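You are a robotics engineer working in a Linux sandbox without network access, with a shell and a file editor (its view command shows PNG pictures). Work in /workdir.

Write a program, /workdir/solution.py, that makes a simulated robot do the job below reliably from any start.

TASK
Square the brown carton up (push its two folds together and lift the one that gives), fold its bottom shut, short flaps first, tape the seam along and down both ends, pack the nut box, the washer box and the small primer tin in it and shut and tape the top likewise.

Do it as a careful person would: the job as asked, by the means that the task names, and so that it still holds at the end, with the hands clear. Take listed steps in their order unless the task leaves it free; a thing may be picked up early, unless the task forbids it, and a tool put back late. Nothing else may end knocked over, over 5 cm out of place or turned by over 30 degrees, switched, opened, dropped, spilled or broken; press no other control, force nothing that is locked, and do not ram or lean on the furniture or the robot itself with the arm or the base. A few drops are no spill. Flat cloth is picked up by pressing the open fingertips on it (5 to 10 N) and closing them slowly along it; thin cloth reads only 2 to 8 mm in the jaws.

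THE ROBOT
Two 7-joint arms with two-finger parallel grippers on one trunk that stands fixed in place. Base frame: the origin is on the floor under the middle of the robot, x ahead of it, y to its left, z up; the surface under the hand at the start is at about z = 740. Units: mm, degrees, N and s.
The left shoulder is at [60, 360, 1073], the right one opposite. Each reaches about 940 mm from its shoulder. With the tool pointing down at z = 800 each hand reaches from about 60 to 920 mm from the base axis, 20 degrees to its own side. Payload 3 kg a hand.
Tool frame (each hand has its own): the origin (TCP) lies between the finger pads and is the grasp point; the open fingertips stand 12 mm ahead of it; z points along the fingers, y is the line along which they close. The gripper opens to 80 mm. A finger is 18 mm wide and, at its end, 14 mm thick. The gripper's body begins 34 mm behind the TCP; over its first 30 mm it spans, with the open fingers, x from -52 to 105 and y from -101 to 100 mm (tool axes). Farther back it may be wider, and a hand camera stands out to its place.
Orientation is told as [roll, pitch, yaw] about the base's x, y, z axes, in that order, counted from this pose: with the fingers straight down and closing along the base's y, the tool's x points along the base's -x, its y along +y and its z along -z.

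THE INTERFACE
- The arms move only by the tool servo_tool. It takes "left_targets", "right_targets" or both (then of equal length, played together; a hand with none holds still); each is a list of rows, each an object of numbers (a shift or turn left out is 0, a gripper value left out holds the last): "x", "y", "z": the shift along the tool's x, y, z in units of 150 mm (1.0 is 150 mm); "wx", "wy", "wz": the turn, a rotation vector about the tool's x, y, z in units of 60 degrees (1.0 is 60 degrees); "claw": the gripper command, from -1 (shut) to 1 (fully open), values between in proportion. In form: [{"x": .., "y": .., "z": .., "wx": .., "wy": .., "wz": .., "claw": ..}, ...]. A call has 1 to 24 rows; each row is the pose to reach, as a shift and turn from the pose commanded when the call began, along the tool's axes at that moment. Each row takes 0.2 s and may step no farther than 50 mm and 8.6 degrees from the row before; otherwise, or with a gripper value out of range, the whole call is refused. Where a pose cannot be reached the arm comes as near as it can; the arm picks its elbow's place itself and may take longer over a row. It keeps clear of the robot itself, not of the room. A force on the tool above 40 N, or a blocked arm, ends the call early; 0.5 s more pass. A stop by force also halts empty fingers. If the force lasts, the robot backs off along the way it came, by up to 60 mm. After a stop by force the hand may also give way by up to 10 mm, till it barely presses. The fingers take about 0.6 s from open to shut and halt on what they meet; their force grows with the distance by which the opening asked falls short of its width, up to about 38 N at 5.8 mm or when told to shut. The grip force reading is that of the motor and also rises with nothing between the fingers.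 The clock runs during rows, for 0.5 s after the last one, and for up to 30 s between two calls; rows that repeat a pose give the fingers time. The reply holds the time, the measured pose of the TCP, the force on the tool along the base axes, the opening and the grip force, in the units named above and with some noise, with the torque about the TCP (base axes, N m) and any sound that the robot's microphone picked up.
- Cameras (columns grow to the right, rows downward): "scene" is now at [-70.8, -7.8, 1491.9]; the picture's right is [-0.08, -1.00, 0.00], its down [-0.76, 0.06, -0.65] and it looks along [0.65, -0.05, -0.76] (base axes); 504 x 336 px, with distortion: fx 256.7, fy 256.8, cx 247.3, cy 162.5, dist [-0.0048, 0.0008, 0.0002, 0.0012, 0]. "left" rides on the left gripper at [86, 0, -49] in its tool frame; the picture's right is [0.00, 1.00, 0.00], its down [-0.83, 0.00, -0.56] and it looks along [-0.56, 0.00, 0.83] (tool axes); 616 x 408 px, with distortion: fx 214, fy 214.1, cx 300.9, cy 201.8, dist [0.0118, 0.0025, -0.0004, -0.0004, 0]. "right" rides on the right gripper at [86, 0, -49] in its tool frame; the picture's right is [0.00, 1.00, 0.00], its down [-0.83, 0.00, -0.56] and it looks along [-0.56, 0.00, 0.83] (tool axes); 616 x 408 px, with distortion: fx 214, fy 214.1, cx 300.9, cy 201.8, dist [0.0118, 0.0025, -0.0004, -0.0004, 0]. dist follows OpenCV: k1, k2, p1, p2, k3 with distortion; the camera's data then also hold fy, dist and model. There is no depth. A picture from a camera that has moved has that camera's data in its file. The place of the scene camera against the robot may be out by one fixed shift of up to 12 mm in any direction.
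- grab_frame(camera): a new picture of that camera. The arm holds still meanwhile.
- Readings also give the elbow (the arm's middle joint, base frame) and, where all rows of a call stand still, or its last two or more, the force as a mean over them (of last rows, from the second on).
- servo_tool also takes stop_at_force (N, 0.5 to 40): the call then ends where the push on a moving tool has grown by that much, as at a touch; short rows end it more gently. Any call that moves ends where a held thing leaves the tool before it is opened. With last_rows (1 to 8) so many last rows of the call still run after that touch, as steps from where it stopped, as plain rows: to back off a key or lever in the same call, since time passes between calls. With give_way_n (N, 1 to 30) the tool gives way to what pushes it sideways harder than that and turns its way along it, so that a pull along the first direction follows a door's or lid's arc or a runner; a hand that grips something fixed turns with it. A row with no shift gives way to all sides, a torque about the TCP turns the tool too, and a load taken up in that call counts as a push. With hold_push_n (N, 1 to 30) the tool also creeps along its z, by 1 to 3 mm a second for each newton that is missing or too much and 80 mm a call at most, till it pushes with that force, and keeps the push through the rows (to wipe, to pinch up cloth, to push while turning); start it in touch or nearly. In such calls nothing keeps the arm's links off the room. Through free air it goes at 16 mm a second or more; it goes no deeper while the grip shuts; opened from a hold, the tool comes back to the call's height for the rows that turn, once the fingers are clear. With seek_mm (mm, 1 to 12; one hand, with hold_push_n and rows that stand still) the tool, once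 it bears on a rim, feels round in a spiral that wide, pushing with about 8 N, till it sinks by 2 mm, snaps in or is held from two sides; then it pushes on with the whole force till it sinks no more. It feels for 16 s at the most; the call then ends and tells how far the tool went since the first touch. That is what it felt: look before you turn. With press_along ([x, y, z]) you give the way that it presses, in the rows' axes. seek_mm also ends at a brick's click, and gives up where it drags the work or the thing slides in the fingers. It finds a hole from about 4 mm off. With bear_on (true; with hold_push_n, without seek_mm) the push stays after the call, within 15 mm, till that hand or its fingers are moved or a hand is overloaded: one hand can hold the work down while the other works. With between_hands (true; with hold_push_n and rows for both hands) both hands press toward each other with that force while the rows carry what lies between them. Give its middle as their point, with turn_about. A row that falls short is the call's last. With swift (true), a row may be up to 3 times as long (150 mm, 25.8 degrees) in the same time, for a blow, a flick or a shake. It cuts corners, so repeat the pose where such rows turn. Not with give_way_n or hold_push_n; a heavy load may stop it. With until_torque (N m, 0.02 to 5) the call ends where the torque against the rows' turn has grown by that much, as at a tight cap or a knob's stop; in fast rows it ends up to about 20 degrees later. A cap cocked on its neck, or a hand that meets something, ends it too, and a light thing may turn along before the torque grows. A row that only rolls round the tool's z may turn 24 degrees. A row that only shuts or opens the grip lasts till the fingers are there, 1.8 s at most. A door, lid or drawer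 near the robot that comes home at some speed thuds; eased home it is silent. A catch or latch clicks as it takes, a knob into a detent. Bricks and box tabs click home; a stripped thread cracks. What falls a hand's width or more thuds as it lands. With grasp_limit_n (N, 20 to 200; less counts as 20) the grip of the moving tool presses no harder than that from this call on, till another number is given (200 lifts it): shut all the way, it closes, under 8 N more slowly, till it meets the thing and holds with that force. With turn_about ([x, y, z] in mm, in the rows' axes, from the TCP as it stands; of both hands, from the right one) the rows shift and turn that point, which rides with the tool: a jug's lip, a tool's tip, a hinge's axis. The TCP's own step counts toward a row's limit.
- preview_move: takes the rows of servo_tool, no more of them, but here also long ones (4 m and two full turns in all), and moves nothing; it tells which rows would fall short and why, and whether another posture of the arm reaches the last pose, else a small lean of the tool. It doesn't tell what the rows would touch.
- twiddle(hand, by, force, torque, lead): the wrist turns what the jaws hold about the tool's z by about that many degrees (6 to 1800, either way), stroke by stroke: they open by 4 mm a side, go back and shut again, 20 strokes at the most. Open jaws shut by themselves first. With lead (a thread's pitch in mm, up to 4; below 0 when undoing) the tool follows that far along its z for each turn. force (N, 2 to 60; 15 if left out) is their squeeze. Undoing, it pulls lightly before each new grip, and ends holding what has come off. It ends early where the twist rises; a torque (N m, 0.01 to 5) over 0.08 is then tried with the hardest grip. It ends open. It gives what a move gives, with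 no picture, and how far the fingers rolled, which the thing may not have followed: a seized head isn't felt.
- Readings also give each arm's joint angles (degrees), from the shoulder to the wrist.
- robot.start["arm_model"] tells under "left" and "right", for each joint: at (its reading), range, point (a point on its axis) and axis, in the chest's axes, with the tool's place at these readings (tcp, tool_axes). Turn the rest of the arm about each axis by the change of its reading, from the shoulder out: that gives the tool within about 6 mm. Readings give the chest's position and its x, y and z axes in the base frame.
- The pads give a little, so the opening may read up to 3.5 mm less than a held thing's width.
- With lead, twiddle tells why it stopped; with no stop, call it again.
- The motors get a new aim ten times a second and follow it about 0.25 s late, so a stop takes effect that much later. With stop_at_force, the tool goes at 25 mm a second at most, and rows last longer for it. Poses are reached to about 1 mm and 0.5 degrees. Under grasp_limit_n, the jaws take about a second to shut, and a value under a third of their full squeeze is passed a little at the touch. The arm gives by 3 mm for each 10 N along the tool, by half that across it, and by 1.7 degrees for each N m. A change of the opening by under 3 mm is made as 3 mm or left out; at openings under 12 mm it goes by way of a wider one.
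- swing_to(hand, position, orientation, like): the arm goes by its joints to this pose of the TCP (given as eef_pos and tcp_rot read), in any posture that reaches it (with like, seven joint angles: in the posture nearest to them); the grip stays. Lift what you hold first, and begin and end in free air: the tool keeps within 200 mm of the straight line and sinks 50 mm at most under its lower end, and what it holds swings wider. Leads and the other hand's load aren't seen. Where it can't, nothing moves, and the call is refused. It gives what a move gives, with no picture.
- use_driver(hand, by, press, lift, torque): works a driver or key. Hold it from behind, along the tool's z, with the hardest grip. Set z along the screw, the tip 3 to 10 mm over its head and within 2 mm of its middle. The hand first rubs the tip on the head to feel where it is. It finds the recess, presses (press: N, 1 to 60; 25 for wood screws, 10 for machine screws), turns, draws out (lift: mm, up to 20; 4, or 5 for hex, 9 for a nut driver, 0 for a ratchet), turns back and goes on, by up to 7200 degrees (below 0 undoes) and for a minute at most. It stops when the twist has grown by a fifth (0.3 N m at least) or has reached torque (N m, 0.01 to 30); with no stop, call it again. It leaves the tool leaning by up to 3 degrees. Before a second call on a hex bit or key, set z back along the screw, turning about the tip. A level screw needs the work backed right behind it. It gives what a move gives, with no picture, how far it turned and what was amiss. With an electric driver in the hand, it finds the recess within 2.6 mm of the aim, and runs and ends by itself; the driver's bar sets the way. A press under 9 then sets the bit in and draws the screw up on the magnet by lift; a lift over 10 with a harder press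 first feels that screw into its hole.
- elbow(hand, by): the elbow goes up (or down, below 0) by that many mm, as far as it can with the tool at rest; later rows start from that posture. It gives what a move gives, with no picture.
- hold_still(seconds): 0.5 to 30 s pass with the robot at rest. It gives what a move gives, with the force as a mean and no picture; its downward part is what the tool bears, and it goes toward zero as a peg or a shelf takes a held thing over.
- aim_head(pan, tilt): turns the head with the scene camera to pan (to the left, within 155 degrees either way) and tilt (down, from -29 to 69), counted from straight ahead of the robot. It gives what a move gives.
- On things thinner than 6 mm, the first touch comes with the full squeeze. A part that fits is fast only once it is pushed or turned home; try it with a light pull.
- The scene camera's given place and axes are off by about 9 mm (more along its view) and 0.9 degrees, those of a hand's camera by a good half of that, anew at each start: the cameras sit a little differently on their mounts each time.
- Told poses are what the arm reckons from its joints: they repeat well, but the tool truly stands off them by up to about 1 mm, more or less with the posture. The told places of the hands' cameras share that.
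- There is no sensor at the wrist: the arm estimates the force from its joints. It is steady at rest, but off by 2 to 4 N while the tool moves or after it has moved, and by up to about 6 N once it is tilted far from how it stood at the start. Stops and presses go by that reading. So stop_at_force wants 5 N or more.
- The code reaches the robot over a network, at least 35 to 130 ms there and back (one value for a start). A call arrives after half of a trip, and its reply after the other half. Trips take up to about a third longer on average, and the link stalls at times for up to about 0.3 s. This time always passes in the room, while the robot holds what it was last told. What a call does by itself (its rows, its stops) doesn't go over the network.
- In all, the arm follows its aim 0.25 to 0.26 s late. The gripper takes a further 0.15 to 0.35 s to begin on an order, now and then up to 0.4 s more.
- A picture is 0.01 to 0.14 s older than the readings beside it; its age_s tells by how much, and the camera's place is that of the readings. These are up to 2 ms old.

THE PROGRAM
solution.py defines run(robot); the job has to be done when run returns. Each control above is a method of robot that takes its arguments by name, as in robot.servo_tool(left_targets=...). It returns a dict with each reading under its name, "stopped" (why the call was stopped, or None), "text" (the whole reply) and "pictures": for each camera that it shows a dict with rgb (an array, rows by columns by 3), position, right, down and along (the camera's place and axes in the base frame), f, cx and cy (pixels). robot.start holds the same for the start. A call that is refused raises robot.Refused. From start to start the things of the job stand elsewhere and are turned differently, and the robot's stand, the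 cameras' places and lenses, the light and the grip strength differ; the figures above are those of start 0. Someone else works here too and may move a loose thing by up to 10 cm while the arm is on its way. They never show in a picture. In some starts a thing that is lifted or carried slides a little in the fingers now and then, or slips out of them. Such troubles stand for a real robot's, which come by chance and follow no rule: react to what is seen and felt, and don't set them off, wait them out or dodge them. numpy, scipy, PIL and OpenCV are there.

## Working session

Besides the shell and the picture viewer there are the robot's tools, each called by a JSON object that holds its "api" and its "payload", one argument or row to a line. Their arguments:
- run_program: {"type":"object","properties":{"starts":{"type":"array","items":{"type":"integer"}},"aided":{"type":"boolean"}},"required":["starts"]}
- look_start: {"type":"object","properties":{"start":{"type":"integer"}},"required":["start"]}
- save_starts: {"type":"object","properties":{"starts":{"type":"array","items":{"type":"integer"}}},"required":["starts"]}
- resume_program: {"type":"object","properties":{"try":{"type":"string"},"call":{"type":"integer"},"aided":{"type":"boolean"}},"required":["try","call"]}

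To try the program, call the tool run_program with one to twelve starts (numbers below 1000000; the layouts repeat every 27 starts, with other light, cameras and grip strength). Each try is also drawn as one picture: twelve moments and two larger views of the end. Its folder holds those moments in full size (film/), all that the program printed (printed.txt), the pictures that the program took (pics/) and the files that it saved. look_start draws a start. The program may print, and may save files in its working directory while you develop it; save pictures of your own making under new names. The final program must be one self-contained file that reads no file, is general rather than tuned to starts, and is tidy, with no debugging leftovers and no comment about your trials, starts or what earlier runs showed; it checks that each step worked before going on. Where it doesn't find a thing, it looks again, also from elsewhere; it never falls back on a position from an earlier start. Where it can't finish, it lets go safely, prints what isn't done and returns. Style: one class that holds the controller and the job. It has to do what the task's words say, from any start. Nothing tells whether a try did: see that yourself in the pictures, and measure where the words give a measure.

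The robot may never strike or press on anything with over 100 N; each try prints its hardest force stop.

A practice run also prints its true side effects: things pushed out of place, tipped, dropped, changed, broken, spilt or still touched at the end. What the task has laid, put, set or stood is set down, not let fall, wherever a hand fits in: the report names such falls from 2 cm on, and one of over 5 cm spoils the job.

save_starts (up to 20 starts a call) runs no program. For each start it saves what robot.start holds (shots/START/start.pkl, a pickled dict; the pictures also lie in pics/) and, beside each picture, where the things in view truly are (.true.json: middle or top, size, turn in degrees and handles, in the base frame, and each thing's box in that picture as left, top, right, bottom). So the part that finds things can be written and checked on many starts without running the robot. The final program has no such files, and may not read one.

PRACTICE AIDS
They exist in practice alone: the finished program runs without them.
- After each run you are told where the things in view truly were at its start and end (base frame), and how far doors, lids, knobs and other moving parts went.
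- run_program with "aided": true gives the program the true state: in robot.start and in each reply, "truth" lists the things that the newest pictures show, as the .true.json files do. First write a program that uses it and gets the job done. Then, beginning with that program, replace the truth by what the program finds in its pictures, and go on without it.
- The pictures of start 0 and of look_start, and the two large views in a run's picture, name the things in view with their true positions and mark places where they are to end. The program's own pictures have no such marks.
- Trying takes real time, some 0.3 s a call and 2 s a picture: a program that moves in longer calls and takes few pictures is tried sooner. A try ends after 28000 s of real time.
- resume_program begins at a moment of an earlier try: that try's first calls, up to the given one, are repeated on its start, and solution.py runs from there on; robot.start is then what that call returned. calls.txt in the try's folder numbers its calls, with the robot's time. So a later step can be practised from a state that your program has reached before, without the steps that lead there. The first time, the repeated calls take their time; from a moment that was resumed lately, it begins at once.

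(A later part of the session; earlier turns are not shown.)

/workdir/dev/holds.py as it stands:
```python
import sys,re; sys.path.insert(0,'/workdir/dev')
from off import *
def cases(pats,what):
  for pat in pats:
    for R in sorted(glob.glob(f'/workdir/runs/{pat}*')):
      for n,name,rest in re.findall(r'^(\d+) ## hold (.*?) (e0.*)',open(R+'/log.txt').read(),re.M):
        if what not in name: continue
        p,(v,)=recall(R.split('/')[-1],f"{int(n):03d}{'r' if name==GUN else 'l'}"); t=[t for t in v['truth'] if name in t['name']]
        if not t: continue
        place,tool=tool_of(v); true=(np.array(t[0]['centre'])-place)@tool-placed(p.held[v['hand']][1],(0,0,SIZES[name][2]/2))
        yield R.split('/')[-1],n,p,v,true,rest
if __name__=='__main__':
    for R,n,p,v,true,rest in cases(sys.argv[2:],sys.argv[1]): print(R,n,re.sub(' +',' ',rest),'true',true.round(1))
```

{"api": "run_program", "payload": {
  "starts": [5,7,8,9,10,11,13,15,16,20,23,24],
  "aided": true
}}

```text
start 5: the program ran to its end; ended at 961 s after 495 calls; force stops 0; side effects: small primer tin was let fall 3 cm into its place; picture: runs/079_start5/film.png
truly, at the start (base frame, mm): brown carton middle [681.0, -208.0, 742.0], turned -88.0 degrees; nut box middle [550.0, 85.0, 759.0], turned -82.0 degrees; brown carton inside top [636.0, -210.0, 828.0], turned -88.0 degrees; washer box middle [743.0, 21.0, 756.0], turned 110.0 degrees; small primer tin middle [648.0, -12.0, 760.0], turned -136.0 degrees; brown carton back bottom flap middle [593.0, -382.0, 752.0], turned to 0.0 degrees (shut 90.0, open 0.0); brown carton back wall middle [687.0, -378.0, 752.0], turned to 178.0 degrees (shut 90.0, open 0.0); brown carton front bottom flap middle [587.0, -212.0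, 742.0], turned to 0.0 degrees (shut 90.0, open 0.0); brown carton left bottom flap middle [589.0, -177.0, 749.0], turned to 0.0 degrees (shut 90.0, open 0.0); brown carton back top flap middle [781.0, -374.0, 752.0], turned to 0.0 degrees (shut 90.0, open 0.0); brown carton left wall middle [679.0, -173.0, 749.0], turned to 2.0 degrees (shut 90.0, open 0.0)
truly, at the end (base frame, mm): brown carton middle [509.0, -185.0, 792.0], turned 98.0 degrees; nut box middle [556.0, -179.0, 763.0], turned -172.0 degrees; washer box middle [595.0, -5.0, 756.0], turned -76.0 degrees; small primer tin middle [643.0, 218.0, 760.0], turned 17.0 degrees; brown carton left top flap middle [612.0, -293.0, 882.0], turned to 0.0 degrees (shut 90.0, open 0.0); brown carton left wall middle [612.0, -293.0, 792.0], turned to 89.8 degrees (shut 90.0, open 0.0); brown carton front top flap middle [509.0, -185.0, 886.0], turned to -0.2 degrees (shut 90.0, open 0.0); red tape gun middle [726.0, -626.0, 769.0], turned 10.0 degrees; brown carton right top flap middle [578.0, -52.0, 882.0], turned to -0.0 degrees (shut 90.0, open 0.0); brown carton back top flap middle [680.0, -161.0, 886.0], turned to 1.0 degrees (shut 90.0, open 0.0)
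truly, parts that move: brown carton back bottom flap turns from 90 (shut) to 0 (open) degrees: 0 at the start, -0.2 to 90.2 on the way, 90.2 at the end; brown carton back wall turns from 90 (shut) to 0 (open) degrees: 178 at the start, 47.7 to 178 on the way, 90.2 at the end; brown carton front bottom flap turns from 90 (shut) to 0 (open) degrees: 0 at the start, -0.3 to 90.3 on the way, 90.2 at the end; brown carton left bottom flap turns from 90 (shut) to 0 (open) degrees: 0 at the start, 0 to 118.9 on the way, 89.9 at the end; brown carton back top flap turns from 90 (shut) to 0 (open) degrees: 0 at the start, 0 to 1.8 on the way, 1 at the end; brown carton left wall turns from 90 (shut) to 0 (open) degrees: 2 at the start, 2 to 132.3 on the way, 89.8 at the end; brown carton right bottom flap turns from 90 (shut) to 0 (open) degrees: -0 at the start, -0 to 119.5 on the way, 89.9 at the end; brown carton right wall turns from 90 (shut) to 0 (open) degrees: 2 at the start, 2 to 90.6 on the way, 89.8 at the end
Trying to pack the washer box: the washer box slipped out of the fingers.
Trying to pack the washer box: the washer box stays out of reach.
Trying to pack the washer box: the washer box stays out of reach.
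Trying to pack the washer box: the washer box stays out of reach.
Trying to pack the washer box: the small primer tin slipped out of the fingers.
Trying to pack the washer box: the small primer tin slipped out of the fingers.
Not done: pack the washer box; pack the small primer tin; fold the short top flaps; turn the top seam toward the robot; fold the long top flaps; tape the top

start 7: the program ran to its end; ended at 764 s after 340 calls; force stops 0; side effects: none; picture: runs/079_start7/film.png
truly, at the start (base frame, mm): brown carton middle [624.0, -200.0, 742.0], turned -83.0 degrees; nut box middle [702.0, 14.0, 759.0], turned -88.0 degrees; brown carton inside top [580.0, -206.0, 828.0], turned -83.0 degrees; washer box middle [828.0, 53.0, 756.0], turned -174.0 degrees; small primer tin middle [629.0, 113.0, 760.0], turned 17.0 degrees; brown carton left bottom flap middle [531.0, -176.0, 749.0], turned to 0.0 degrees (shut 90.0, open 0.0); brown carton front bottom flap middle [531.0, -212.0, 742.0], turned to 0.0 degrees (shut 90.0, open 0.0); brown carton back bottom flap middle [551.0, -380.0, 752.0], turned to 0.0 degrees (shut 90.0, open 0.0); brown carton left wall middle [620.0, -166.0, 749.0], turned to 2.0 degrees (shut 90.0, open 0.0); brown carton back wall middle [644.0, -369.0, 752.0], turned to 178.0 degrees (shut 90.0, open 0.0); brown carton left top flap middle [709.0, -155.0, 749.0], turned to 0.0 degrees (shut 90.0, open 0.0); brown carton front top flap middle [717.0, -189.0, 742.0], turned to 0.0 degrees (shut 90.0, open 0.0); brown carton back top flap middle [738.0, -358.0, 752.0], turned to 0.0 degrees (shut 90.0, open 0.0)
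truly, at the end (base frame, mm): brown carton middle [635.0, -243.0, 792.0], turned 177.0 degrees; brown carton front top flap middle [637.0, -200.0, 843.0], turned to 90.2 degrees (shut 90.0, open 0.0); red tape gun middle [698.0, -668.0, 769.0], turned 6.0 degrees; brown carton right top flap middle [561.0, -153.0, 839.0], turned to 90.0 degrees (shut 90.0, open 0.0); brown carton right wall middle [517.0, -150.0, 792.0], turned to 89.8 degrees (shut 90.0, open 0.0)
truly, parts that move: brown carton left bottom flap turns from 90 (shut) to 0 (open) degrees: 0 at the start, 0 to 120.8 on the way, 89.7 at the end; brown carton front bottom flap turns from 90 (shut) to 0 (open) degrees: 0 at the start, -0.1 to 90.3 on the way, 90 at the end; brown carton back bottom flap turns from 90 (shut) to 0 (open) degrees: 0 at the start, -0.1 to 90.3 on the way, 90 at the end; brown carton left wall turns from 90 (shut) to 0 (open) degrees: 2 at the start, 2 to 131.9 on the way, 89.8 at the end; brown carton back wall turns from 90 (shut) to 0 (open) degrees: 178 at the start, 48.1 to 178 on the way, 90.2 at the end; brown carton left top flap turns from 90 (shut) to 0 (open) degrees: 0 at the start, 0 to 120.9 on the way, 90 at the end; brown carton front top flap turns from 90 (shut) to 0 (open) degrees: 0 at the start, -0.3 to 90.3 on the way, 90.2 at the end; brown carton back top flap turns from 90 (shut) to 0 (open) degrees: 0 at the start, 0 to 90.2 on the way, 90.2 at the end
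All done.

start 8: the program ran to its end; ended at 715 s after 305 calls; force stops 0; side effects: none; picture: runs/079_start8/film.png
truly, at the start (base frame, mm): brown carton middle [696.0, -130.0, 742.0], turned -105.0 degrees; nut box middle [792.0, 154.0, 759.0], turned 173.0 degrees; brown carton inside top [653.0, -119.0, 828.0], turned -105.0 degrees; washer box middle [684.0, 86.0, 756.0], turned 47.0 degrees; small primer tin middle [560.0, 123.0, 760.0], turned 23.0 degrees; brown carton back bottom flap middle [561.0, -270.0, 752.0], turned to 0.0 degrees (shut 90.0, open 0.0); brown carton back wall middle [651.0, -294.0, 752.0], turned to 178.0 degrees (shut 90.0, open 0.0); brown carton front bottom flap middle [605.0, -106.0, 742.0], turned to 0.0 degrees (shut 90.0, open 0.0); brown carton back top flap middle [742.0, -319.0, 752.0], turned to 0.0 degrees (shut 90.0, open 0.0); brown carton left bottom flap middle [618.0, -73.0, 749.0], turned to 0.0 degrees (shut 90.0, open 0.0); brown carton left wall middle [705.0, -97.0, 749.0], turned to 2.0 degrees (shut 90.0, open 0.0); brown carton front top flap middle [786.0, -155.0, 742.0], turned to 0.0 degrees (shut 90.0, open 0.0)
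truly, at the end (base frame, mm): brown carton middle [629.0, -205.0, 792.0], turned 177.0 degrees; red tape gun middle [759.0, -560.0, 769.0], turned 21.0 degrees; brown carton front top flap middle [632.0, -162.0, 843.0], turned to 90.2 degrees (shut 90.0, open 0.0); brown carton back wall middle [638.0, -32.0, 792.0], turned to 90.2 degrees (shut 90.0, open 0.0)
truly, parts that move: brown carton back bottom flap turns from 90 (shut) to 0 (open) degrees: 0 at the start, -0.1 to 90.2 on the way, 90 at the end; brown carton back wall turns from 90 (shut) to 0 (open) degrees: 178 at the start, 47.9 to 178 on the way, 90.2 at the end; brown carton front bottom flap turns from 90 (shut) to 0 (open) degrees: 0 at the start, -0.1 to 90.3 on the way, 90 at the end; brown carton back top flap turns from 90 (shut) to 0 (open) degrees: 0 at the start, -0.2 to 90.3 on the way, 90.3 at the end; brown carton left bottom flap turns from 90 (shut) to 0 (open) degrees: 0 at the start, 0 to 118.9 on the way, 89.7 at the end; brown carton left wall turns from 90 (shut) to 0 (open) degrees: 2 at the start, 2 to 132.1 on the way, 89.8 at the end; brown carton front top flap turns from 90 (shut) to 0 (open) degrees: 0 at the start, -0.1 to 90.3 on the way, 90.2 at the end; brown carton right wall turns from 90 (shut) to 0 (open) degrees: 2 at the start, 2 to 92.1 on the way, 89.8 at the end
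All done.

start 9: the program ran to its end; ended at 710 s after 305 calls; force stops 0; side effects: none; picture: runs/079_start9/film.png
truly, at the start (base frame, mm): brown carton middle [607.0, -21.0, 742.0], turned -91.0 degrees; nut box middle [611.0, 208.0, 759.0], turned 176.0 degrees; brown carton inside top [563.0, -20.0, 828.0], turned -91.0 degrees; washer box middle [774.0, 231.0, 756.0], turned -93.0 degrees; small primer tin middle [657.0, 336.0, 760.0], turned -126.0 degrees; brown carton back bottom flap middle [510.0, -189.0, 752.0], turned to 0.0 degrees (shut 90.0, open 0.0); brown carton back wall middle [604.0, -191.0, 752.0], turned to 178.0 degrees (shut 90.0, open 0.0); brown carton front bottom flap middle [513.0, -19.0, 742.0], turned to 0.0 degrees (shut 90.0, open 0.0); brown carton back top flap middle [698.0, -193.0, 752.0], turned to 0.0 degrees (shut 90.0, open 0.0); brown carton left bottom flap middle [518.0, 16.0, 749.0], turned to 0.0 degrees (shut 90.0, open 0.0); brown carton left wall middle [608.0, 14.0, 749.0], turned to 2.0 degrees (shut 90.0, open 0.0); brown carton front top flap middle [701.0, -23.0, 742.0], turned to 0.0 degrees (shut 90.0, open 0.0); brown carton left top flap middle [698.0, 12.0, 749.0], turned to 0.0 degrees (shut 90.0, open 0.0)
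truly, at the end (base frame, mm): brown carton middle [597.0, -207.0, 792.0], turned 179.0 degrees; red tape gun middle [751.0, -536.0, 769.0], turned -6.0 degrees; brown carton front top flap middle [598.0, -164.0, 843.0], turned to 90.2 degrees (shut 90.0, open 0.0); brown carton back wall middle [599.0, -34.0, 792.0], turned to 90.2 degrees (shut 90.0, open 0.0); brown carton right top flap middle [519.0, -119.0, 839.0], turned to 90.0 degrees (shut 90.0, open 0.0); brown carton back top flap middle [598.0, -77.0, 843.0], turned to 90.3 degrees (shut 90.0, open 0.0)
truly, parts that move: brown carton back bottom flap turns from 90 (shut) to 0 (open) degrees: 0 at the start, 0 to 90.3 on the way, 90 at the end; brown carton back wall turns from 90 (shut) to 0 (open) degrees: 178 at the start, 48.8 to 178 on the way, 90.2 at the end; brown carton front bottom flap turns from 90 (shut) to 0 (open) degrees: 0 at the start, -0.1 to 90.3 on the way, 90 at the end; brown carton back top flap turns from 90 (shut) to 0 (open) degrees: 0 at the start, -0.1 to 90.3 on the way, 90.3 at the end; brown carton left bottom flap turns from 90 (shut) to 0 (open) degrees: 0 at the start, 0 to 120.4 on the way, 89.7 at the end; brown carton left wall turns from 90 (shut) to 0 (open) degrees: 2 at the start, 2 to 131.2 on the way, 89.8 at the end; brown carton front top flap turns from 90 (shut) to 0 (open) degrees: 0 at the start, 0 to 90.3 on the way, 90.2 at the end; brown carton left top flap turns from 90 (shut) to 0 (open) degrees: 0 at the start, 0 to 120.5 on the way, 90 at the end
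All done.

start 10: the program ran to its end; ended at 722 s after 322 calls; force stops 0; side effects: none; picture: runs/079_start10/film.png
truly, at the start (base frame, mm): brown carton middle [609.0, -168.0, 742.0], turned -97.0 degrees; nut box middle [624.0, 33.0, 759.0], turned 130.0 degrees; brown carton inside top [565.0, -162.0, 828.0], turned -97.0 degrees; washer box middle [678.0, 202.0, 756.0], turned -81.0 degrees; small primer tin middle [781.0, 157.0, 760.0], turned 136.0 degrees; brown carton back wall middle [588.0, -336.0, 752.0], turned to 178.0 degrees (shut 90.0, open 0.0); brown carton back top flap middle [681.0, -348.0, 752.0], turned to 0.0 degrees (shut 90.0, open 0.0); brown carton back bottom flap middle [495.0, -324.0, 752.0], turned to 0.0 degrees (shut 90.0, open 0.0); brown carton left wall middle [614.0, -133.0, 749.0], turned to 2.0 degrees (shut 90.0, open 0.0); brown carton front top flap middle [702.0, -180.0, 742.0], turned to 0.0 degrees (shut 90.0, open 0.0); brown carton front bottom flap middle [516.0, -156.0, 742.0], turned to 0.0 degrees (shut 90.0, open 0.0); brown carton left top flap middle [703.0, -145.0, 749.0], turned to 0.0 degrees (shut 90.0, open 0.0); brown carton left bottom flap middle [525.0, -122.0, 749.0], turned to 0.0 degrees (shut 90.0, open 0.0); carton leaflet middle [1009.0, -223.0, 873.0], turned -87.0 degrees
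truly, at the end (base frame, mm): brown carton middle [620.0, -238.0, 792.0], turned -179.0 degrees; brown carton front top flap middle [619.0, -195.0, 843.0], turned to 90.2 degrees (shut 90.0, open 0.0); brown carton right top flap middle [540.0, -153.0, 839.0], turned to 89.9 degrees (shut 90.0, open 0.0); brown carton right wall middle [497.0, -154.0, 792.0], turned to 89.8 degrees (shut 90.0, open 0.0)
truly, parts that move: brown carton back wall turns from 90 (shut) to 0 (open) degrees: 178 at the start, 48.2 to 178 on the way, 90.2 at the end; brown carton back top flap turns from 90 (shut) to 0 (open) degrees: 0 at the start, -0.1 to 90.2 on the way, 90.2 at the end; brown carton back bottom flap turns from 90 (shut) to 0 (open) degrees: 0 at the start, -0.1 to 90.3 on the way, 90 at the end; brown carton left wall turns from 90 (shut) to 0 (open) degrees: 2 at the start, 2 to 131.8 on the way, 89.8 at the end; brown carton front top flap turns from 90 (shut) to 0 (open) degrees: 0 at the start, -0.3 to 90.2 on the way, 90.2 at the end; brown carton front bottom flap turns from 90 (shut) to 0 (open) degrees: 0 at the start, 0 to 90.3 on the way, 90 at the end; brown carton left top flap turns from 90 (shut) to 0 (open) degrees: 0 at the start, 0 to 120.1 on the way, 89.9 at the end; brown carton left bottom flap turns from 90 (shut) to 0 (open) degrees: 0 at the start, 0 to 119.2 on the way, 89.7 at the end
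All done.

start 11: the program ran to its end; ended at 764 s after 337 calls; force stops 0; side effects: none; picture: runs/079_start11/film.png
truly, at the start (base frame, mm): brown carton middle [609.0, -240.0, 742.0], turned -97.0 degrees; nut box middle [571.0, -27.0, 759.0], turned -24.0 degrees; brown carton inside top [565.0, -234.0, 828.0], turned -97.0 degrees; washer box middle [741.0, -31.0, 756.0], turned 112.0 degrees; small primer tin middle [654.0, 223.0, 760.0], turned -89.0 degrees; brown carton back bottom flap middle [495.0, -397.0, 752.0], turned to 0.0 degrees (shut 90.0, open 0.0); brown carton back wall middle [588.0, -408.0, 752.0], turned to 178.0 degrees (shut 90.0, open 0.0); brown carton front bottom flap middle [516.0, -228.0, 742.0], turned to 0.0 degrees (shut 90.0, open 0.0); brown carton left bottom flap middle [524.0, -194.0, 749.0], turned to 0.0 degrees (shut 90.0, open 0.0); brown carton back top flap middle [681.0, -420.0, 752.0], turned to 0.0 degrees (shut 90.0, open 0.0); brown carton left wall middle [613.0, -205.0, 749.0], turned to 2.0 degrees (shut 90.0, open 0.0); brown carton front top flap middle [702.0, -251.0, 742.0], turned to 0.0 degrees (shut 90.0, open 0.0); brown carton left top flap middle [702.0, -216.0, 749.0], turned to 0.0 degrees (shut 90.0, open 0.0)
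truly, at the end (base frame, mm): brown carton middle [611.0, -240.0, 792.0], turned 180.0 degrees; brown carton front top flap middle [611.0, -197.0, 843.0], turned to 90.2 degrees (shut 90.0, open 0.0); red tape gun middle [741.0, -638.0, 769.0], turned -16.0 degrees; brown carton right top flap middle [532.0, -153.0, 839.0], turned to 90.0 degrees (shut 90.0, open 0.0); brown carton right wall middle [489.0, -153.0, 792.0], turned to 89.9 degrees (shut 90.0, open 0.0)
truly, parts that move: brown carton back bottom flap turns from 90 (shut) to 0 (open) degrees: 0 at the start, -0.2 to 90.1 on the way, 90 at the end; brown carton back wall turns from 90 (shut) to 0 (open) degrees: 178 at the start, 47.3 to 178 on the way, 90.1 at the end; brown carton front bottom flap turns from 90 (shut) to 0 (open) degrees: 0 at the start, 0 to 90.3 on the way, 90 at the end; brown carton left bottom flap turns from 90 (shut) to 0 (open) degrees: 0 at the start, 0 to 116 on the way, 89.7 at the end; brown carton back top flap turns from 90 (shut) to 0 (open) degrees: 0 at the start, -0.1 to 90.3 on the way, 90.3 at the end; brown carton left wall turns from 90 (shut) to 0 (open) degrees: 2 at the start, 2 to 132.7 on the way, 89.9 at the end; brown carton front top flap turns from 90 (shut) to 0 (open) degrees: 0 at the start, -0.5 to 90.3 on the way, 90.2 at the end; brown carton left top flap turns from 90 (shut) to 0 (open) degrees: 0 at the start, 0 to 122.6 on the way, 90 at the end
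All done.

start 13: the program ran to its end; ended at 760 s after 339 calls; force stops 0; side effects: none; picture: runs/079_start13/film.png
truly, at the start (base frame, mm): brown carton middle [512.0, -237.0, 742.0], turned -80.0 degrees; nut box middle [517.0, -6.0, 759.0], turned -157.0 degrees; brown carton inside top [469.0, -245.0, 828.0], turned -80.0 degrees; washer box middle [622.0, -15.0, 756.0], turned 79.0 degrees; small primer tin middle [668.0, 175.0, 760.0], turned -91.0 degrees; brown carton back bottom flap middle [450.0, -420.0, 752.0], turned to 0.0 degrees (shut 90.0, open 0.0); brown carton back wall middle [542.0, -404.0, 752.0], turned to 178.0 degrees (shut 90.0, open 0.0); brown carton front bottom flap middle [420.0, -253.0, 742.0], turned to 0.0 degrees (shut 90.0, open 0.0); brown carton left bottom flap middle [418.0, -218.0, 749.0], turned to 0.0 degrees (shut 90.0, open 0.0); brown carton left wall middle [506.0, -202.0, 749.0], turned to 2.0 degrees (shut 90.0, open 0.0); brown carton back top flap middle [635.0, -388.0, 752.0], turned to 0.0 degrees (shut 90.0, open 0.0); brown carton front top flap middle [605.0, -220.0, 742.0], turned to 0.0 degrees (shut 90.0, open 0.0); brown carton left top flap middle [595.0, -186.0, 749.0], turned to 0.0 degrees (shut 90.0, open 0.0)
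truly, at the end (base frame, mm): brown carton middle [584.0, -270.0, 792.0], turned -174.0 degrees; brown carton front top flap middle [579.0, -227.0, 843.0], turned to 90.1 degrees (shut 90.0, open 0.0); brown carton right top flap middle [496.0, -192.0, 839.0], turned to 89.9 degrees (shut 90.0, open 0.0); red tape gun middle [630.0, -720.0, 769.0], turned -3.0 degrees; brown carton right wall middle [453.0, -197.0, 792.0], turned to 89.8 degrees (shut 90.0, open 0.0); brown carton back top flap middle [570.0, -141.0, 843.0], turned to 90.2 degrees (shut 90.0, open 0.0)
truly, parts that move: brown carton back bottom flap turns from 90 (shut) to 0 (open) degrees: 0 at the start, -0.1 to 90.3 on the way, 90 at the end; brown carton back wall turns from 90 (shut) to 0 (open) degrees: 178 at the start, 48.7 to 178 on the way, 90.2 at the end; brown carton front bottom flap turns from 90 (shut) to 0 (open) degrees: 0 at the start, -0.1 to 90.3 on the way, 90 at the end; brown carton left bottom flap turns from 90 (shut) to 0 (open) degrees: 0 at the start, 0 to 118.9 on the way, 89.7 at the end; brown carton left wall turns from 90 (shut) to 0 (open) degrees: 2 at the start, 2 to 131.3 on the way, 89.8 at the end; brown carton back top flap turns from 90 (shut) to 0 (open) degrees: 0 at the start, 0 to 90.2 on the way, 90.2 at the end; brown carton front top flap turns from 90 (shut) to 0 (open) degrees: 0 at the start, -0.1 to 90.3 on the way, 90.1 at the end; brown carton left top flap turns from 90 (shut) to 0 (open) degrees: 0 at the start, 0 to 120.4 on the way, 89.9 at the end
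All done.

start 15: the program ran to its end; ended at 815 s after 360 calls; force stops 0; side effects: none; picture: runs/079_start15/film.png
truly, at the start (base frame, mm): brown carton middle [702.0, -105.0, 742.0], turned -98.0 degrees; nut box middle [725.0, 195.0, 759.0], turned -94.0 degrees; brown carton inside top [657.0, -99.0, 828.0], turned -98.0 degrees; washer box middle [659.0, 93.0, 756.0], turned -172.0 degrees; small primer tin middle [575.0, 225.0, 760.0], turned 142.0 degrees; brown carton back bottom flap middle [586.0, -261.0, 752.0], turned to 0.0 degrees (shut 90.0, open 0.0); brown carton right bottom flap middle [585.0, -296.0, 745.0], turned to -0.0 degrees (shut 90.0, open 0.0); brown carton back wall middle [679.0, -273.0, 752.0], turned to 178.0 degrees (shut 90.0, open 0.0); brown carton front bottom flap middle [609.0, -92.0, 742.0], turned to 0.0 degrees (shut 90.0, open 0.0); brown carton left bottom flap middle [617.0, -58.0, 749.0], turned to 0.0 degrees (shut 90.0, open 0.0); brown carton back top flap middle [772.0, -286.0, 752.0], turned to 0.0 degrees (shut 90.0, open 0.0); brown carton left wall middle [706.0, -70.0, 749.0], turned to 2.0 degrees (shut 90.0, open 0.0); brown carton front top flap middle [795.0, -117.0, 742.0], turned to 0.0 degrees (shut 90.0, open 0.0)
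truly, at the end (base frame, mm): brown carton middle [637.0, -231.0, 792.0], turned 177.0 degrees; red tape gun middle [715.0, -551.0, 769.0], turned 15.0 degrees; brown carton front top flap middle [639.0, -188.0, 843.0], turned to 90.2 degrees (shut 90.0, open 0.0); brown carton right top flap middle [562.0, -141.0, 839.0], turned to 90.0 degrees (shut 90.0, open 0.0)
truly, parts that move: brown carton back bottom flap turns from 90 (shut) to 0 (open) degrees: 0 at the start, -0.1 to 90.3 on the way, 90 at the end; brown carton right bottom flap turns from 90 (shut) to 0 (open) degrees: -0 at the start, -0 to 118 on the way, 89.9 at the end; brown carton back wall turns from 90 (shut) to 0 (open) degrees: 178 at the start, 48.8 to 178 on the way, 90.3 at the end; brown carton front bottom flap turns from 90 (shut) to 0 (open) degrees: 0 at the start, -0.1 to 90.3 on the way, 90 at the end; brown carton left bottom flap turns from 90 (shut) to 0 (open) degrees: 0 at the start, 0 to 118.8 on the way, 89.7 at the end; brown carton back top flap turns from 90 (shut) to 0 (open) degrees: 0 at the start, -0.2 to 90.2 on the way, 90.2 at the end; brown carton left wall turns from 90 (shut) to 0 (open) degrees: 2 at the start, 2 to 131.2 on the way, 89.7 at the end; brown carton front top flap turns from 90 (shut) to 0 (open) degrees: 0 at the start, -0.1 to 90.3 on the way, 90.2 at the end
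Trying to pack the nut box: the nut box slipped out of the fingers.
Trying to pack the nut box: the nut box slipped out of the fingers.
Trying to tape the top: the tape gun has turned in the fingers.
All done.

start 16: the program ran to its end; ended at 783 s after 349 calls; force stops 0; side effects: none; picture: runs/079_start16/film.png
truly, at the start (base frame, mm): brown carton middle [587.0, -246.0, 742.0], turned -54.0 degrees; nut box middle [791.0, 7.0, 759.0], turned 116.0 degrees; brown carton inside top [551.0, -272.0, 828.0], turned -54.0 degrees; washer box middle [564.0, 2.0, 756.0], turned 125.0 degrees; small primer tin middle [580.0, 205.0, 760.0], turned 79.0 degrees; brown carton back bottom flap middle [610.0, -439.0, 752.0], turned to 0.0 degrees (shut 90.0, open 0.0); brown carton front bottom flap middle [511.0, -301.0, 742.0], turned to 0.0 degrees (shut 90.0, open 0.0); brown carton left bottom flap middle [493.0, -270.0, 749.0], turned to 0.0 degrees (shut 90.0, open 0.0); brown carton back wall middle [686.0, -384.0, 752.0], turned to 178.0 degrees (shut 90.0, open 0.0); brown carton left wall middle [566.0, -217.0, 749.0], turned to 2.0 degrees (shut 90.0, open 0.0); brown carton left top flap middle [639.0, -165.0, 749.0], turned to 0.0 degrees (shut 90.0, open 0.0); red tape gun middle [681.0, -657.0, 769.0], turned 25.0 degrees; brown carton front top flap middle [663.0, -191.0, 742.0], turned to 0.0 degrees (shut 90.0, open 0.0); brown carton back top flap middle [762.0, -329.0, 752.0], turned to 0.0 degrees (shut 90.0, open 0.0)
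truly, at the end (base frame, mm): brown carton middle [617.0, -240.0, 792.0], turned 180.0 degrees; red tape gun middle [684.0, -659.0, 769.0], turned 25.0 degrees; brown carton front top flap middle [617.0, -197.0, 843.0], turned to 90.2 degrees (shut 90.0, open 0.0); brown carton right top flap middle [538.0, -153.0, 839.0], turned to 90.0 degrees (shut 90.0, open 0.0); brown carton right wall middle [495.0, -153.0, 792.0], turned to 89.8 degrees (shut 90.0, open 0.0)
truly, parts that move: brown carton back bottom flap turns from 90 (shut) to 0 (open) degrees: 0 at the start, -0.1 to 90.3 on the way, 90 at the end; brown carton front bottom flap turns from 90 (shut) to 0 (open) degrees: 0 at the start, -0.1 to 90.3 on the way, 90 at the end; brown carton left bottom flap turns from 90 (shut) to 0 (open) degrees: 0 at the start, 0 to 121.1 on the way, 89.7 at the end; brown carton back wall turns from 90 (shut) to 0 (open) degrees: 178 at the start, 48.4 to 178 on the way, 90.2 at the end; brown carton left wall turns from 90 (shut) to 0 (open) degrees: 2 at the start, 2 to 131.6 on the way, 89.8 at the end; brown carton left top flap turns from 90 (shut) to 0 (open) degrees: 0 at the start, 0 to 118.8 on the way, 90 at the end; brown carton front top flap turns from 90 (shut) to 0 (open) degrees: 0 at the start, -0.2 to 90.3 on the way, 90.2 at the end; brown carton back top flap turns from 90 (shut) to 0 (open) degrees: 0 at the start, -0.4 to 90.3 on the way, 90.3 at the end
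Trying to pack the small primer tin: the small primer tin slipped out of the fingers.
All done.

start 20: the program ran to its end; ended at 746 s after 333 calls; force stops 0; side effects: none; picture: runs/079_start20/film.png
truly, at the start (base frame, mm): brown carton middle [660.0, -83.0, 742.0], turned -75.0 degrees; nut box middle [576.0, 141.0, 759.0], turned 111.0 degrees; brown carton inside top [617.0, -95.0, 828.0], turned -75.0 degrees; washer box middle [844.0, 133.0, 756.0], turned -67.0 degrees; small primer tin middle [688.0, 118.0, 760.0], turned -161.0 degrees; brown carton back wall middle [704.0, -247.0, 752.0], turned to 178.0 degrees (shut 90.0, open 0.0); brown carton back bottom flap middle [614.0, -271.0, 752.0], turned to 0.0 degrees (shut 90.0, open 0.0); brown carton back top flap middle [795.0, -222.0, 752.0], turned to 0.0 degrees (shut 90.0, open 0.0); brown carton front bottom flap middle [569.0, -108.0, 742.0], turned to 0.0 degrees (shut 90.0, open 0.0); brown carton left bottom flap middle [564.0, -73.0, 749.0], turned to 0.0 degrees (shut 90.0, open 0.0); brown carton left wall middle [651.0, -49.0, 749.0], turned to 2.0 degrees (shut 90.0, open 0.0); brown carton front top flap middle [751.0, -58.0, 742.0], turned to 0.0 degrees (shut 90.0, open 0.0); brown carton left top flap middle [738.0, -26.0, 749.0], turned to 0.0 degrees (shut 90.0, open 0.0); carton leaflet middle [1027.0, -308.0, 873.0], turned -85.0 degrees
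truly, at the end (base frame, mm): brown carton middle [636.0, -232.0, 792.0], turned 177.0 degrees; red tape gun middle [694.0, -638.0, 769.0], turned 8.0 degrees; brown carton front top flap middle [639.0, -189.0, 843.0], turned to 90.2 degrees (shut 90.0, open 0.0); brown carton right top flap middle [562.0, -141.0, 839.0], turned to 89.9 degrees (shut 90.0, open 0.0)
truly, parts that move: brown carton back wall turns from 90 (shut) to 0 (open) degrees: 178 at the start, 47.9 to 178 on the way, 90.2 at the end; brown carton back bottom flap turns from 90 (shut) to 0 (open) degrees: 0 at the start, -0.1 to 90.3 on the way, 90 at the end; brown carton back top flap turns from 90 (shut) to 0 (open) degrees: 0 at the start, -0.2 to 90.2 on the way, 90.2 at the end; brown carton front bottom flap turns from 90 (shut) to 0 (open) degrees: 0 at the start, -0.1 to 90.3 on the way, 90 at the end; brown carton left bottom flap turns from 90 (shut) to 0 (open) degrees: 0 at the start, 0 to 118.5 on the way, 89.7 at the end; brown carton left wall turns from 90 (shut) to 0 (open) degrees: 2 at the start, 2 to 132.1 on the way, 89.8 at the end; brown carton front top flap turns from 90 (shut) to 0 (open) degrees: 0 at the start, -0.6 to 90.3 on the way, 90.2 at the end; brown carton left top flap turns from 90 (shut) to 0 (open) degrees: 0 at the start, 0 to 120.2 on the way, 89.9 at the end
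Trying to pack the washer box: the washer box is not in the fingers.
All done.

start 23: the program ran to its end; ended at 808 s after 345 calls; force stops 0; side effects: none; picture: runs/079_start23/film.png
truly, at the start (base frame, mm): brown carton middle [690.0, -165.0, 742.0], turned -90.0 degrees; nut box middle [578.0, 56.0, 759.0], turned 180.0 degrees; brown carton inside top [645.0, -165.0, 828.0], turned -90.0 degrees; washer box middle [663.0, 13.0, 756.0], turned -89.0 degrees; small primer tin middle [794.0, 136.0, 760.0], turned -90.0 degrees; brown carton back bottom flap middle [596.0, -335.0, 752.0], turned to 0.0 degrees (shut 90.0, open 0.0); brown carton back wall middle [690.0, -335.0, 752.0], turned to 178.0 degrees (shut 90.0, open 0.0); brown carton front bottom flap middle [596.0, -165.0, 742.0], turned to 0.0 degrees (shut 90.0, open 0.0); brown carton left bottom flap middle [600.0, -130.0, 749.0], turned to 0.0 degrees (shut 90.0, open 0.0); brown carton left wall middle [690.0, -130.0, 749.0], turned to 2.0 degrees (shut 90.0, open 0.0); brown carton back top flap middle [784.0, -335.0, 752.0], turned to 0.0 degrees (shut 90.0, open 0.0); brown carton front top flap middle [784.0, -165.0, 742.0], turned to 0.0 degrees (shut 90.0, open 0.0)
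truly, at the end (base frame, mm): brown carton middle [628.0, -237.0, 792.0], turned 176.0 degrees; brown carton front top flap middle [631.0, -194.0, 843.0], turned to 90.2 degrees (shut 90.0, open 0.0); red tape gun middle [725.0, -626.0, 769.0], turned 9.0 degrees; brown carton right top flap middle [555.0, -146.0, 839.0], turned to 90.0 degrees (shut 90.0, open 0.0)
truly, parts that move: brown carton back bottom flap turns from 90 (shut) to 0 (open) degrees: 0 at the start, -0.2 to 90.2 on the way, 90 at the end; brown carton back wall turns from 90 (shut) to 0 (open) degrees: 178 at the start, 48 to 178 on the way, 90.1 at the end; brown carton front bottom flap turns from 90 (shut) to 0 (open) degrees: 0 at the start, -0.2 to 90.3 on the way, 90 at the end; brown carton left bottom flap turns from 90 (shut) to 0 (open) degrees: 0 at the start, 0 to 117.7 on the way, 89.7 at the end; brown carton left wall turns from 90 (shut) to 0 (open) degrees: 2 at the start, 2 to 132 on the way, 89.9 at the end; brown carton back top flap turns from 90 (shut) to 0 (open) degrees: 0 at the start, -0.4 to 90.3 on the way, 90.3 at the end; brown carton front top flap turns from 90 (shut) to 0 (open) degrees: 0 at the start, 0 to 90.3 on the way, 90.2 at the end; brown carton right bottom flap turns from 90 (shut) to 0 (open) degrees: -0 at the start, -0 to 119.2 on the way, 89.9 at the end
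Trying to pack the nut box: the fingers came down on the nut box.
All done.

start 24: the program ran to its end; ended at 898 s after 397 calls; force stops 0; side effects: none; picture: runs/079_start24/film.png
truly, at the start (base frame, mm): brown carton middle [625.0, -86.0, 742.0], turned -63.0 degrees; nut box middle [654.0, 140.0, 759.0], turned 94.0 degrees; brown carton inside top [585.0, -106.0, 828.0], turned -63.0 degrees; washer box middle [811.0, 282.0, 756.0], turned 6.0 degrees; small primer tin middle [758.0, 182.0, 760.0], turned 174.0 degrees; brown carton back bottom flap middle [617.0, -280.0, 752.0], turned to 0.0 degrees (shut 90.0, open 0.0); brown carton front bottom flap middle [541.0, -128.0, 742.0], turned to 0.0 degrees (shut 90.0, open 0.0); brown carton back wall middle [701.0, -238.0, 752.0], turned to 178.0 degrees (shut 90.0, open 0.0); brown carton left bottom flap middle [529.0, -95.0, 749.0], turned to 0.0 degrees (shut 90.0, open 0.0); brown carton left wall middle [609.0, -54.0, 749.0], turned to 2.0 degrees (shut 90.0, open 0.0); brown carton back top flap middle [785.0, -196.0, 752.0], turned to 0.0 degrees (shut 90.0, open 0.0); brown carton front top flap middle [709.0, -44.0, 742.0], turned to 0.0 degrees (shut 90.0, open 0.0); brown carton left top flap middle [689.0, -14.0, 749.0], turned to 0.0 degrees (shut 90.0, open 0.0); red tape gun middle [744.0, -519.0, 769.0], turned 0.0 degrees
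truly, at the end (base frame, mm): brown carton middle [634.0, -236.0, 792.0], turned 177.0 degrees; red tape gun middle [747.0, -519.0, 769.0], turned 0.0 degrees; brown carton front top flap middle [637.0, -193.0, 843.0], turned to 90.2 degrees (shut 90.0, open 0.0); brown carton right top flap middle [560.0, -145.0, 839.0], turned to 90.0 degrees (shut 90.0, open 0.0)
truly, parts that move: brown carton back bottom flap turns from 90 (shut) to 0 (open) degrees: 0 at the start, -0.2 to 90.3 on the way, 90 at the end; brown carton front bottom flap turns from 90 (shut) to 0 (open) degrees: 0 at the start, -0.3 to 90.3 on the way, 90 at the end; brown carton back wall turns from 90 (shut) to 0 (open) degrees: 178 at the start, 48.2 to 178 on the way, 90.2 at the end; brown carton left bottom flap turns from 90 (shut) to 0 (open) degrees: 0 at the start, 0 to 119.2 on the way, 89.7 at the end; brown carton left wall turns from 90 (shut) to 0 (open) degrees: 2 at the start, 2 to 131.8 on the way, 89.8 at the end; brown carton back top flap turns from 90 (shut) to 0 (open) degrees: 0 at the start, -0.2 to 90.2 on the way, 90.2 at the end; brown carton front top flap turns from 90 (shut) to 0 (open) degrees: 0 at the start, -0.2 to 90.3 on the way, 90.2 at the end; brown carton left top flap turns from 90 (shut) to 0 (open) degrees: 0 at the start, 0 to 121.2 on the way, 90 at the end
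Trying to pack the washer box: the washer box is not where it was seen.
Trying to pack the washer box: the washer box is not where it was seen.
Trying to pack the washer box: the washer box is not where it was seen.
Trying to pack the washer box: the washer box is not where it was seen.
Trying to pack the washer box: the washer box is not where it was seen.
All done.
```

```bash
cd /workdir; python3 dev/odd.py 079_ 150 2>&1 | grep -v "^grip" | cut -c1-150
```

```text
== 079_start10
== 079_start11
114 carton True e0.26 e0.26 n627 [599.9 -179.3 11.9 89.5 46.6 87.8 35.2 86.3] drift [4.7 12.9 6.8] err [0.9 -1.3 -0.1 0.2 0.7 0.9 -0.6 -0.7] 3s
121 measure tape gun True m0.84 e0.34 [743.2 -638.5 -15.9] err [3.2 -0.5 0.1] tilt 0
239 542s lower<pack L[555 -163 818] F[-0.3 3 2.1] o53 g21 !! stopped in row 5 (left hand): the force on the tool changed by as much as was asked; the 
== 079_start13
229 measure small primer tin True m0.99 e0.16 [668.6 174.7 0 ] err [0.6 -0.3 0 ] tilt 0
== 079_start15
166 390s pick<pack L[725 206 804] F[0 -1.6 1.4] o13 g0 !! stopped in row 4 (left hand): the held thing left the tool; the commanded pose is now the me
166 RECOVER
169 share blue 0.0
180 415s pick<pack L[725 206 803] F[-0.1 -0.4 0.1] o12 g0 !! stopped in row 4 (left hand): the held thing left the tool; the commanded pose is now the
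180 RECOVER
183 share blue 0.0
293 hold tape gun e0.44 n46 [-6.3 0.9 -16.5 14.6]
293 RECOVER
== 079_start16
25 76s lower<put_down L[709 279 771] F[1 -1.3 -3.8] o51 g24 !! stopped in row 5 (left hand): the force on the tool changed by as much as was asked; th
231 527s pick<pack L[581 206 806] F[-0.4 1.8 -1.9] o48 g0 !! stopped in row 4 (left hand): the held thing left the tool; the commanded pose is now the
231 RECOVER
234 share green 0.0
249 hold small primer tin e0.21 n104 [0.6 -0 -0.7 0.1]
== 079_start20
198 RECOVER
202 MOVED washer box [661.0, 288.0, 756.0] [709.0, 227.0, 756.0] 160.0 0
== 079_start23
55 confirm e0.13 n530 [1.4 0.4 -0.1] err [2.5 0.2 -0 0.1]
66 carton True e0.16 e0.16 n661 [657.8 -172.1 -87.6 65.3 0 0 0 0 ] drift [0.4 5 0.3] err [nan] 0s
167 carton True e0.15 e0.17 n723 [643.3 -128.3 -1.3 89.8 100.4 115.3 99.8 100.4] drift [0.8 -2.3 0.6] err [0.3 -1.8 -0.3 0.1 10.2 25.3 9.6 10.4] 7s
192 465s pick<pack L[633 222 790] F[0.8 0.3 -0.4] o76 g0 !! stopped in row 6 (left hand): the force on the tool changed by as much as was asked; the c
192 RECOVER
196 MOVED nut box [644.0, 217.0, 759.0] [633.0, 275.0, 759.0] 159.0 0
== 079_start24
38 carton True e0.16 e0.16 n670 [648.7 -177.6 -91.3 65.1 0 0 0 0 ] drift [1.1 4 0.7] err [nan] 11s
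190 RECOVER
207 RECOVER
224 RECOVER
241 RECOVER
258 RECOVER
== 079_start5
42 measure small primer tin True m1.00 e0.19 [726.2 218.2 0 ] err [0.2 0.2 0 ] tilt 0
56 confirm e0.14 n461 [1.5 0.9 -0.1] err [1.9 0.4 0.3 0.2]
170 carton True e0.16 e0.16 n781 [646.5 -185.5 -0.3 90.1 100.3 86.3 97.7 86.9] drift [3.2 -0.6 0.6] err [2 -1.5 -0.3 0.4 10.1 -3.6 7.5 -3 ] 3s
215 479s travel<pack L[592 -2 998] F[-0.2 -2.7 -1.6] o27 g0 !! heard: thud stopped in row 14 (left hand): the held thing left the tool; the commanded 
215 RECOVER
218 share yellow 0.0
237 measure small primer tin True m1.00 e0.19 [642.2 218.3 0 ] err [0.2 0.3 0 ] tilt 0
251 measure small primer tin True m1.00 e0.19 [642.7 219.3 0 ] err [-0.3 0.3 0 ] tilt 0
265 measure small primer tin True m1.00 e0.19 [642.1 219 0 ] err [-0.9 -0 0 ] tilt 0
280 RECOVER
313 measure small primer tin True m1.00 e0.19 [641.8 219.1 0 ] err [-0.2 0.1 0 ] tilt 0
327 measure small primer tin True m1.00 e0.19 [643 219.1 0 ] err [0 0.1 0 ] tilt 0
341 measure small primer tin True m1.00 e0.19 [642.8 218.9 0 ] err [-0.2 -0.1 0 ] tilt 0
342 RECOVER
376 measure small primer tin True m1.00 e0.19 [641.7 217.7 0 ] err [-0.3 0.7 0 ] tilt 0
390 measure small primer tin True m1.00 e0.19 [641.6 218.2 0 ] err [-0.4 0.2 0 ] tilt 0
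405 RECOVER
425 measure small primer tin True m1.00 e0.19 [643.8 219 0 ] err [-1.2 1 0 ] tilt 0
453 measure small primer tin True m1.00 e0.19 [644.4 217.3 0 ] err [-0.6 -0.7 0 ] tilt 0
462 906s travel<put_down L[644 218 809] F[2.2 -1 -1.3] o44 g0 !! stopped in row 12 (left hand): the held thing left the tool; the commanded pose is no
462 RECOVER
465 share green 0.0
466 measure small primer tin True m1.00 e0.19 [640.7 218.3 0 ] err [-0.3 0.3 0 ] tilt 0
483 measure small primer tin True m1.00 e0.18 [643.1 218 0 ] err [0.1 -0 0 ] tilt 0
492 955s travel<put_down L[644 219 806] F[0.6 -2.4 -2.7] o44 g0 !! stopped in row 8 (left hand): the held thing left the tool; the commanded pose is n
== 079_start7
297 hold tape gun e0.38 n82 [-0 -0 22.1 -1.6]
333 746s lower<put_down R[670 -689 793] F[1.9 -2.6 -1.1] o22 g36 !! stopped in row 5 (right hand): the force on the tool changed by as much as was ask
== 079_start8
138 carton True e0.17 e0.16 n786 [646.2 -187.1 -1.1 90 100.6 67.1 101.4 14 ] drift [2 -3.2 0.8] err [1.7 -2.1 -0.1 -0 10.4 -22.9 11.2 -76 ] 7s
== 079_start9
```

```bash
cd /workdir && grep -A28 "STEP.*pack the washer" runs/079_start24/log.txt | sed 's/  */ /g; s/ F\[[^]]*\]//' | cut -c1-130
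```

```text
177 ## STEP 14 pack the washer box 13:11:24
178 413s travel<park R[ 520 -500 1070] o80 g0 q[-63 -16 43 131 12 61 -72] 
179 418s travel<pick L[749 186 866] o80 g0 q[ -4 46 23 83 -18 57 -10] 
180 420s travel<pick L[795 281 837] o80 g0 q[ -4 51 13 77 -13 53 18] 
181 ## measure washer box True m0.94 e0.33 [809.4 281.2 5.5] err [-1.6 -0.8 -0.5] tilt 0
182 425s travel<pick L[820 283 836] o80 g0 q[ -16 62 36 65 -35 63 -123] 
183 427s travel<pick L[825 283 837] o80 g0 q[ -17 65 39 62 -39 65 -154] 
184 ## measure washer box True m0.92 e0.32 [810.1 280.6 6. ] err [-0.9 -1.4 -0. ] tilt 0
185 433s travel<pick L[801 280 837] o80 g0 q[ -8 55 21 71 -20 59 -18] 
186 435s travel<pick L[794 280 837] o80 g0 q[ -4 51 14 77 -13 54 19] 
187 ## measure washer box True m0.95 e0.32 [809.4 281.3 5.4] err [-1.6 -0.7 -0.6] tilt 0
188 441s travel<pick L[820 282 837] o80 g0 q[ -16 62 36 65 -36 63 -123] 
189 442s travel<pick L[825 284 837] o80 g0 q[ -18 66 41 62 -41 66 -153] 
190 ## measure washer box True m0.93 e0.31 [810.2 280.7 5.9] err [-0.8 -1.3 -0.1] tilt 0
190 ## RECOVER
191 445s let_go<recover L[826 283 902] o80 g0 q[ -18 60 42 62 -38 71 -154] 
192 446s let_go<recover R[ 521 -499 1135] o80 g0 q[-63 -19 41 124 13 71 -73] 
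193 450s travel<inspect L[ 606 9 1078] o80 g0 q[-22 20 56 105 0 52 -59] R[ 606 -311 1079] F[-0.5 0.2 0.2] o80 g0 q[ -45 0 45 118 2
195 ## carton True e0.20 e0.20 n944 [ 605.9 -150.5 -81.9 89.6 -0.3 0.9 0.5 0.8] drift [-0.2 0.1 -0.3] err [-0.1 0. 0.1 -0.6 -0.4 0
196 455s travel<park R[ 520 -501 1070] o80 g0 q[-59 -15 40 131 11 60 -70] 
197 459s travel<pick L[795 279 837] o80 g0 q[ -3 51 13 77 -12 53 18] 
198 ## measure washer box True m0.91 e0.32 [809.4 281.1 5.5] err [-1.6 -0.9 -0.5] tilt 0
199 465s travel<pick L[821 282 838] o80 g0 q[ -16 63 36 65 -35 63 -123] 
200 466s travel<pick L[826 282 836] o80 g0 q[ -17 65 39 62 -39 64 -154] 
201 ## measure washer box True m0.89 e0.31 [810.1 280.8 5.8] err [-0.9 -1.2 -0.2] tilt 0
202 472s travel<pick L[801 280 837] o80 g0 q[ -7 55 19 71 -18 59 -19] 
203 475s travel<pick L[795 279 837] o80 g0 q[ -4 51 14 77 -13 53 19] 
204 ## measure washer box True m0.95 e0.33 [809.4 281.2 5.4] err [-1.6 -0.8 -0.6] tilt 0
205 480s travel<pick L[820 281 838] o80 g0 q[ -16 62 36 65 -36 63 -123] 
```

```bash
cd /workdir && python3 dev/holds.py gun 079_start7 079_start15 2>&1 | cut -c1-150; awk '$1>=288 && $1<=337' runs/079_start7/log.txt | sed 's/ q\[[^]]*\]//; s/  */ /g' | cut -c1-110 | grep -v press_roller; python3 - <<'E'
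import cv2,numpy as np,re
log=open('/workdir/runs/079_start7/log.txt').read()
ns=re.findall(r'^(\d+) ## hold tape',log,re.M)
ims=[cv2.imread(f'/workdir/runs/079_start7/v{n}r.png')[::-1,::-1] for n in ns]+[cv2.imread(f'/workdir/runs/079_start15/v293r.png')[::-1,::-1]]
cv2.imwrite('/tmp/a.png',np.hstack(ims))
E
```

```text
079_start7 130 e0.39 n70 [-0. -0. -0.5 -0.4] true [-0.3 -1.   0. ]
079_start7 297 e0.38 n82 [-0. -0. 22.1 -1.6] true [ 1.8 -0.4 23.1]
079_start15 100 e0.37 n73 [-0. 0. 1.5 0.5] true [ 2.9 -1.   0.9]
079_start15 293 e0.44 n46 [ -6.3 0.9 -16.5 14.6] true [ 3.3 -0.6  5.2]
079_start15 321 e0.39 n72 [ 0. 0. 0.9 -0.7] true [ 0.5 -1.2  1.3]
288 654s travel<pick R[ 669 -688 839] F[ 0.1 -1. -0.8] o79 g0 
289 ## measure tape gun True m0.85 e0.37 [ 698. -667.3 6.3] err [-0. 0.7 0.3] tilt 0
290 660s pick<tape_seam R[ 669 -688 799] F[ 0.6 -1.5 -0.6] o44 g0 
291 662s pick<tape_seam R[ 669 -688 770] F[ 0.9 -0.1 -0.2] o44 g0 
292 665s grip<pick R[ 669 -688 769] F[0.3 0.4 0.3] o22 g37 
293 666s pick<tape_seam R[ 669 -688 800] F[ 0. -0.3 -3.4] o22 g37 
294 671s travel<tape_far_end R[ 735 -468 908] F[-0.1 -1.2 -3. ] o22 g37 
295 675s travel<tape_far_end R[ 806 -231 1056] F[-4.6 0.8 -3.1] o22 g37 
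296 677s travel<tape_far_end R[ 825 -166 1058] F[-6.2 0. -1.7] o22 g37 
297 ## hold tape gun e0.38 n82 [-0. -0. 22.1 -1.6]
298 680s tape_far_end<run_gun R[ 811 -189 959] F[-5.3 0.8 -1.6] o22 g37 
299 683s tape_far_end<run_gun R[ 783 -188 978] F[-0.7 -1.2 -2.4] o22 g37 heard: rip, snap, rip
300 685s tape_far_end<run_gun R[ 782 -187 994] F[-1.2 -0.9 -4.3] o22 g37 heard: rip
301 688s tape_far_end<run_gun R[ 782 -188 1011] F[-0.1 0.3 -1.9] o22 g37 heard: rip
302 691s tape_far_end<run_gun R[ 791 -188 1036] F[-6.4 2.2 -5.1] o22 g37 
310 ## extra 9.8
311 699s tape_far_end<run_gun R[ 759 -185 1025] F[-4.7 0.5 6.2] o22 g37 heard: rip
312 700s tape_far_end<run_gun R[ 726 -183 1025] F[-5. 0.1 8.7] o22 g38 heard: rip
313 702s run_gun<tape_seam L[556 8 904] F[-1.4 -1.7 1.9] o56 g0 
314 706s travel<run_gun L[692 -97 900] F[ 0.2 -1.1 0.5] o76 g0 
315 708s hold_down<run_gun L[693 -98 860] F[-3.4 -2. 13.4] o77 g1 
316 713s tape_near_end<run_gun R[ 502 -172 1010] F[-3.7 2. 6.1] o22 g37 heard: rip, rip, rip
317 715s tape_near_end<run_gun R[ 396 -166 966] F[-5.4 0.7 4. ] o22 g37 heard: rip, rip
318 718s tape_near_end<run_gun R[ 347 -164 912] F[-6.1 0.2 -1.3] o22 g36 
323 ## extra 5.818910679057
324 725s tape_near_end<run_gun R[ 349 -164 863] F[-11.8 0.6 -1.6] o22 g37 heard: rip, rip, snap, rip
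325 727s tape_near_end<run_gun R[ 420 -167 937] F[-11.2 -0.6 -2.2] o22 g37 !! heard: snap
326 728s tape_near_end<run_gun R[ 392 -166 936] F[-5.4 1.1 -2.2] o22 g37 
327 731s run_gun<tape_seam R[ 364 -315 997] F[-6. 3.2 -3.7] o22 g37 
328 732s run_gun<tape_seam L[692 -98 913] F[ 1.2 -2.3 -0.6] o76 g0 
329 736s travel<put_down R[ 503 -484 942] F[-2.6 0.7 -3.5] o22 g37 
330 741s travel<put_down R[ 648 -662 884] F[-0.8 0.2 -2.4] o22 g38 
331 742s travel<put_down R[ 670 -688 875] F[ 0.9 -0.6 -4.8] o22 g37 
332 744s lower<put_down R[ 671 -689 806] F[ 1.1 -1.9 -3.7] o22 g37 
333 746s lower<put_down R[ 670 -689 793] F[ 1.9 -2.6 -1.1] o22 g36 !! stopped in row 5 (right hand): the force
334 747s grip<lower R[ 671 -688 793] F[ 1.3 -1.8 1.4] o44 g0 
335 748s put_down<tape_seam R[ 672 -688 863] F[ 0.1 -1.2 -0.6] o44 g0 
336 ## measure tape gun True m0.80 e0.36 [ 697.8 -667.1 5.8] err [-0.2 0.9 -0.2] tilt 0
337 758s travel<seam_taped L[486 -6 944] F[-1. -2.2 -0.4] o80 g0 R[ 790 -307 941] F[ 0.7 -0.8 -0.9] o79 g0 q[ 
```

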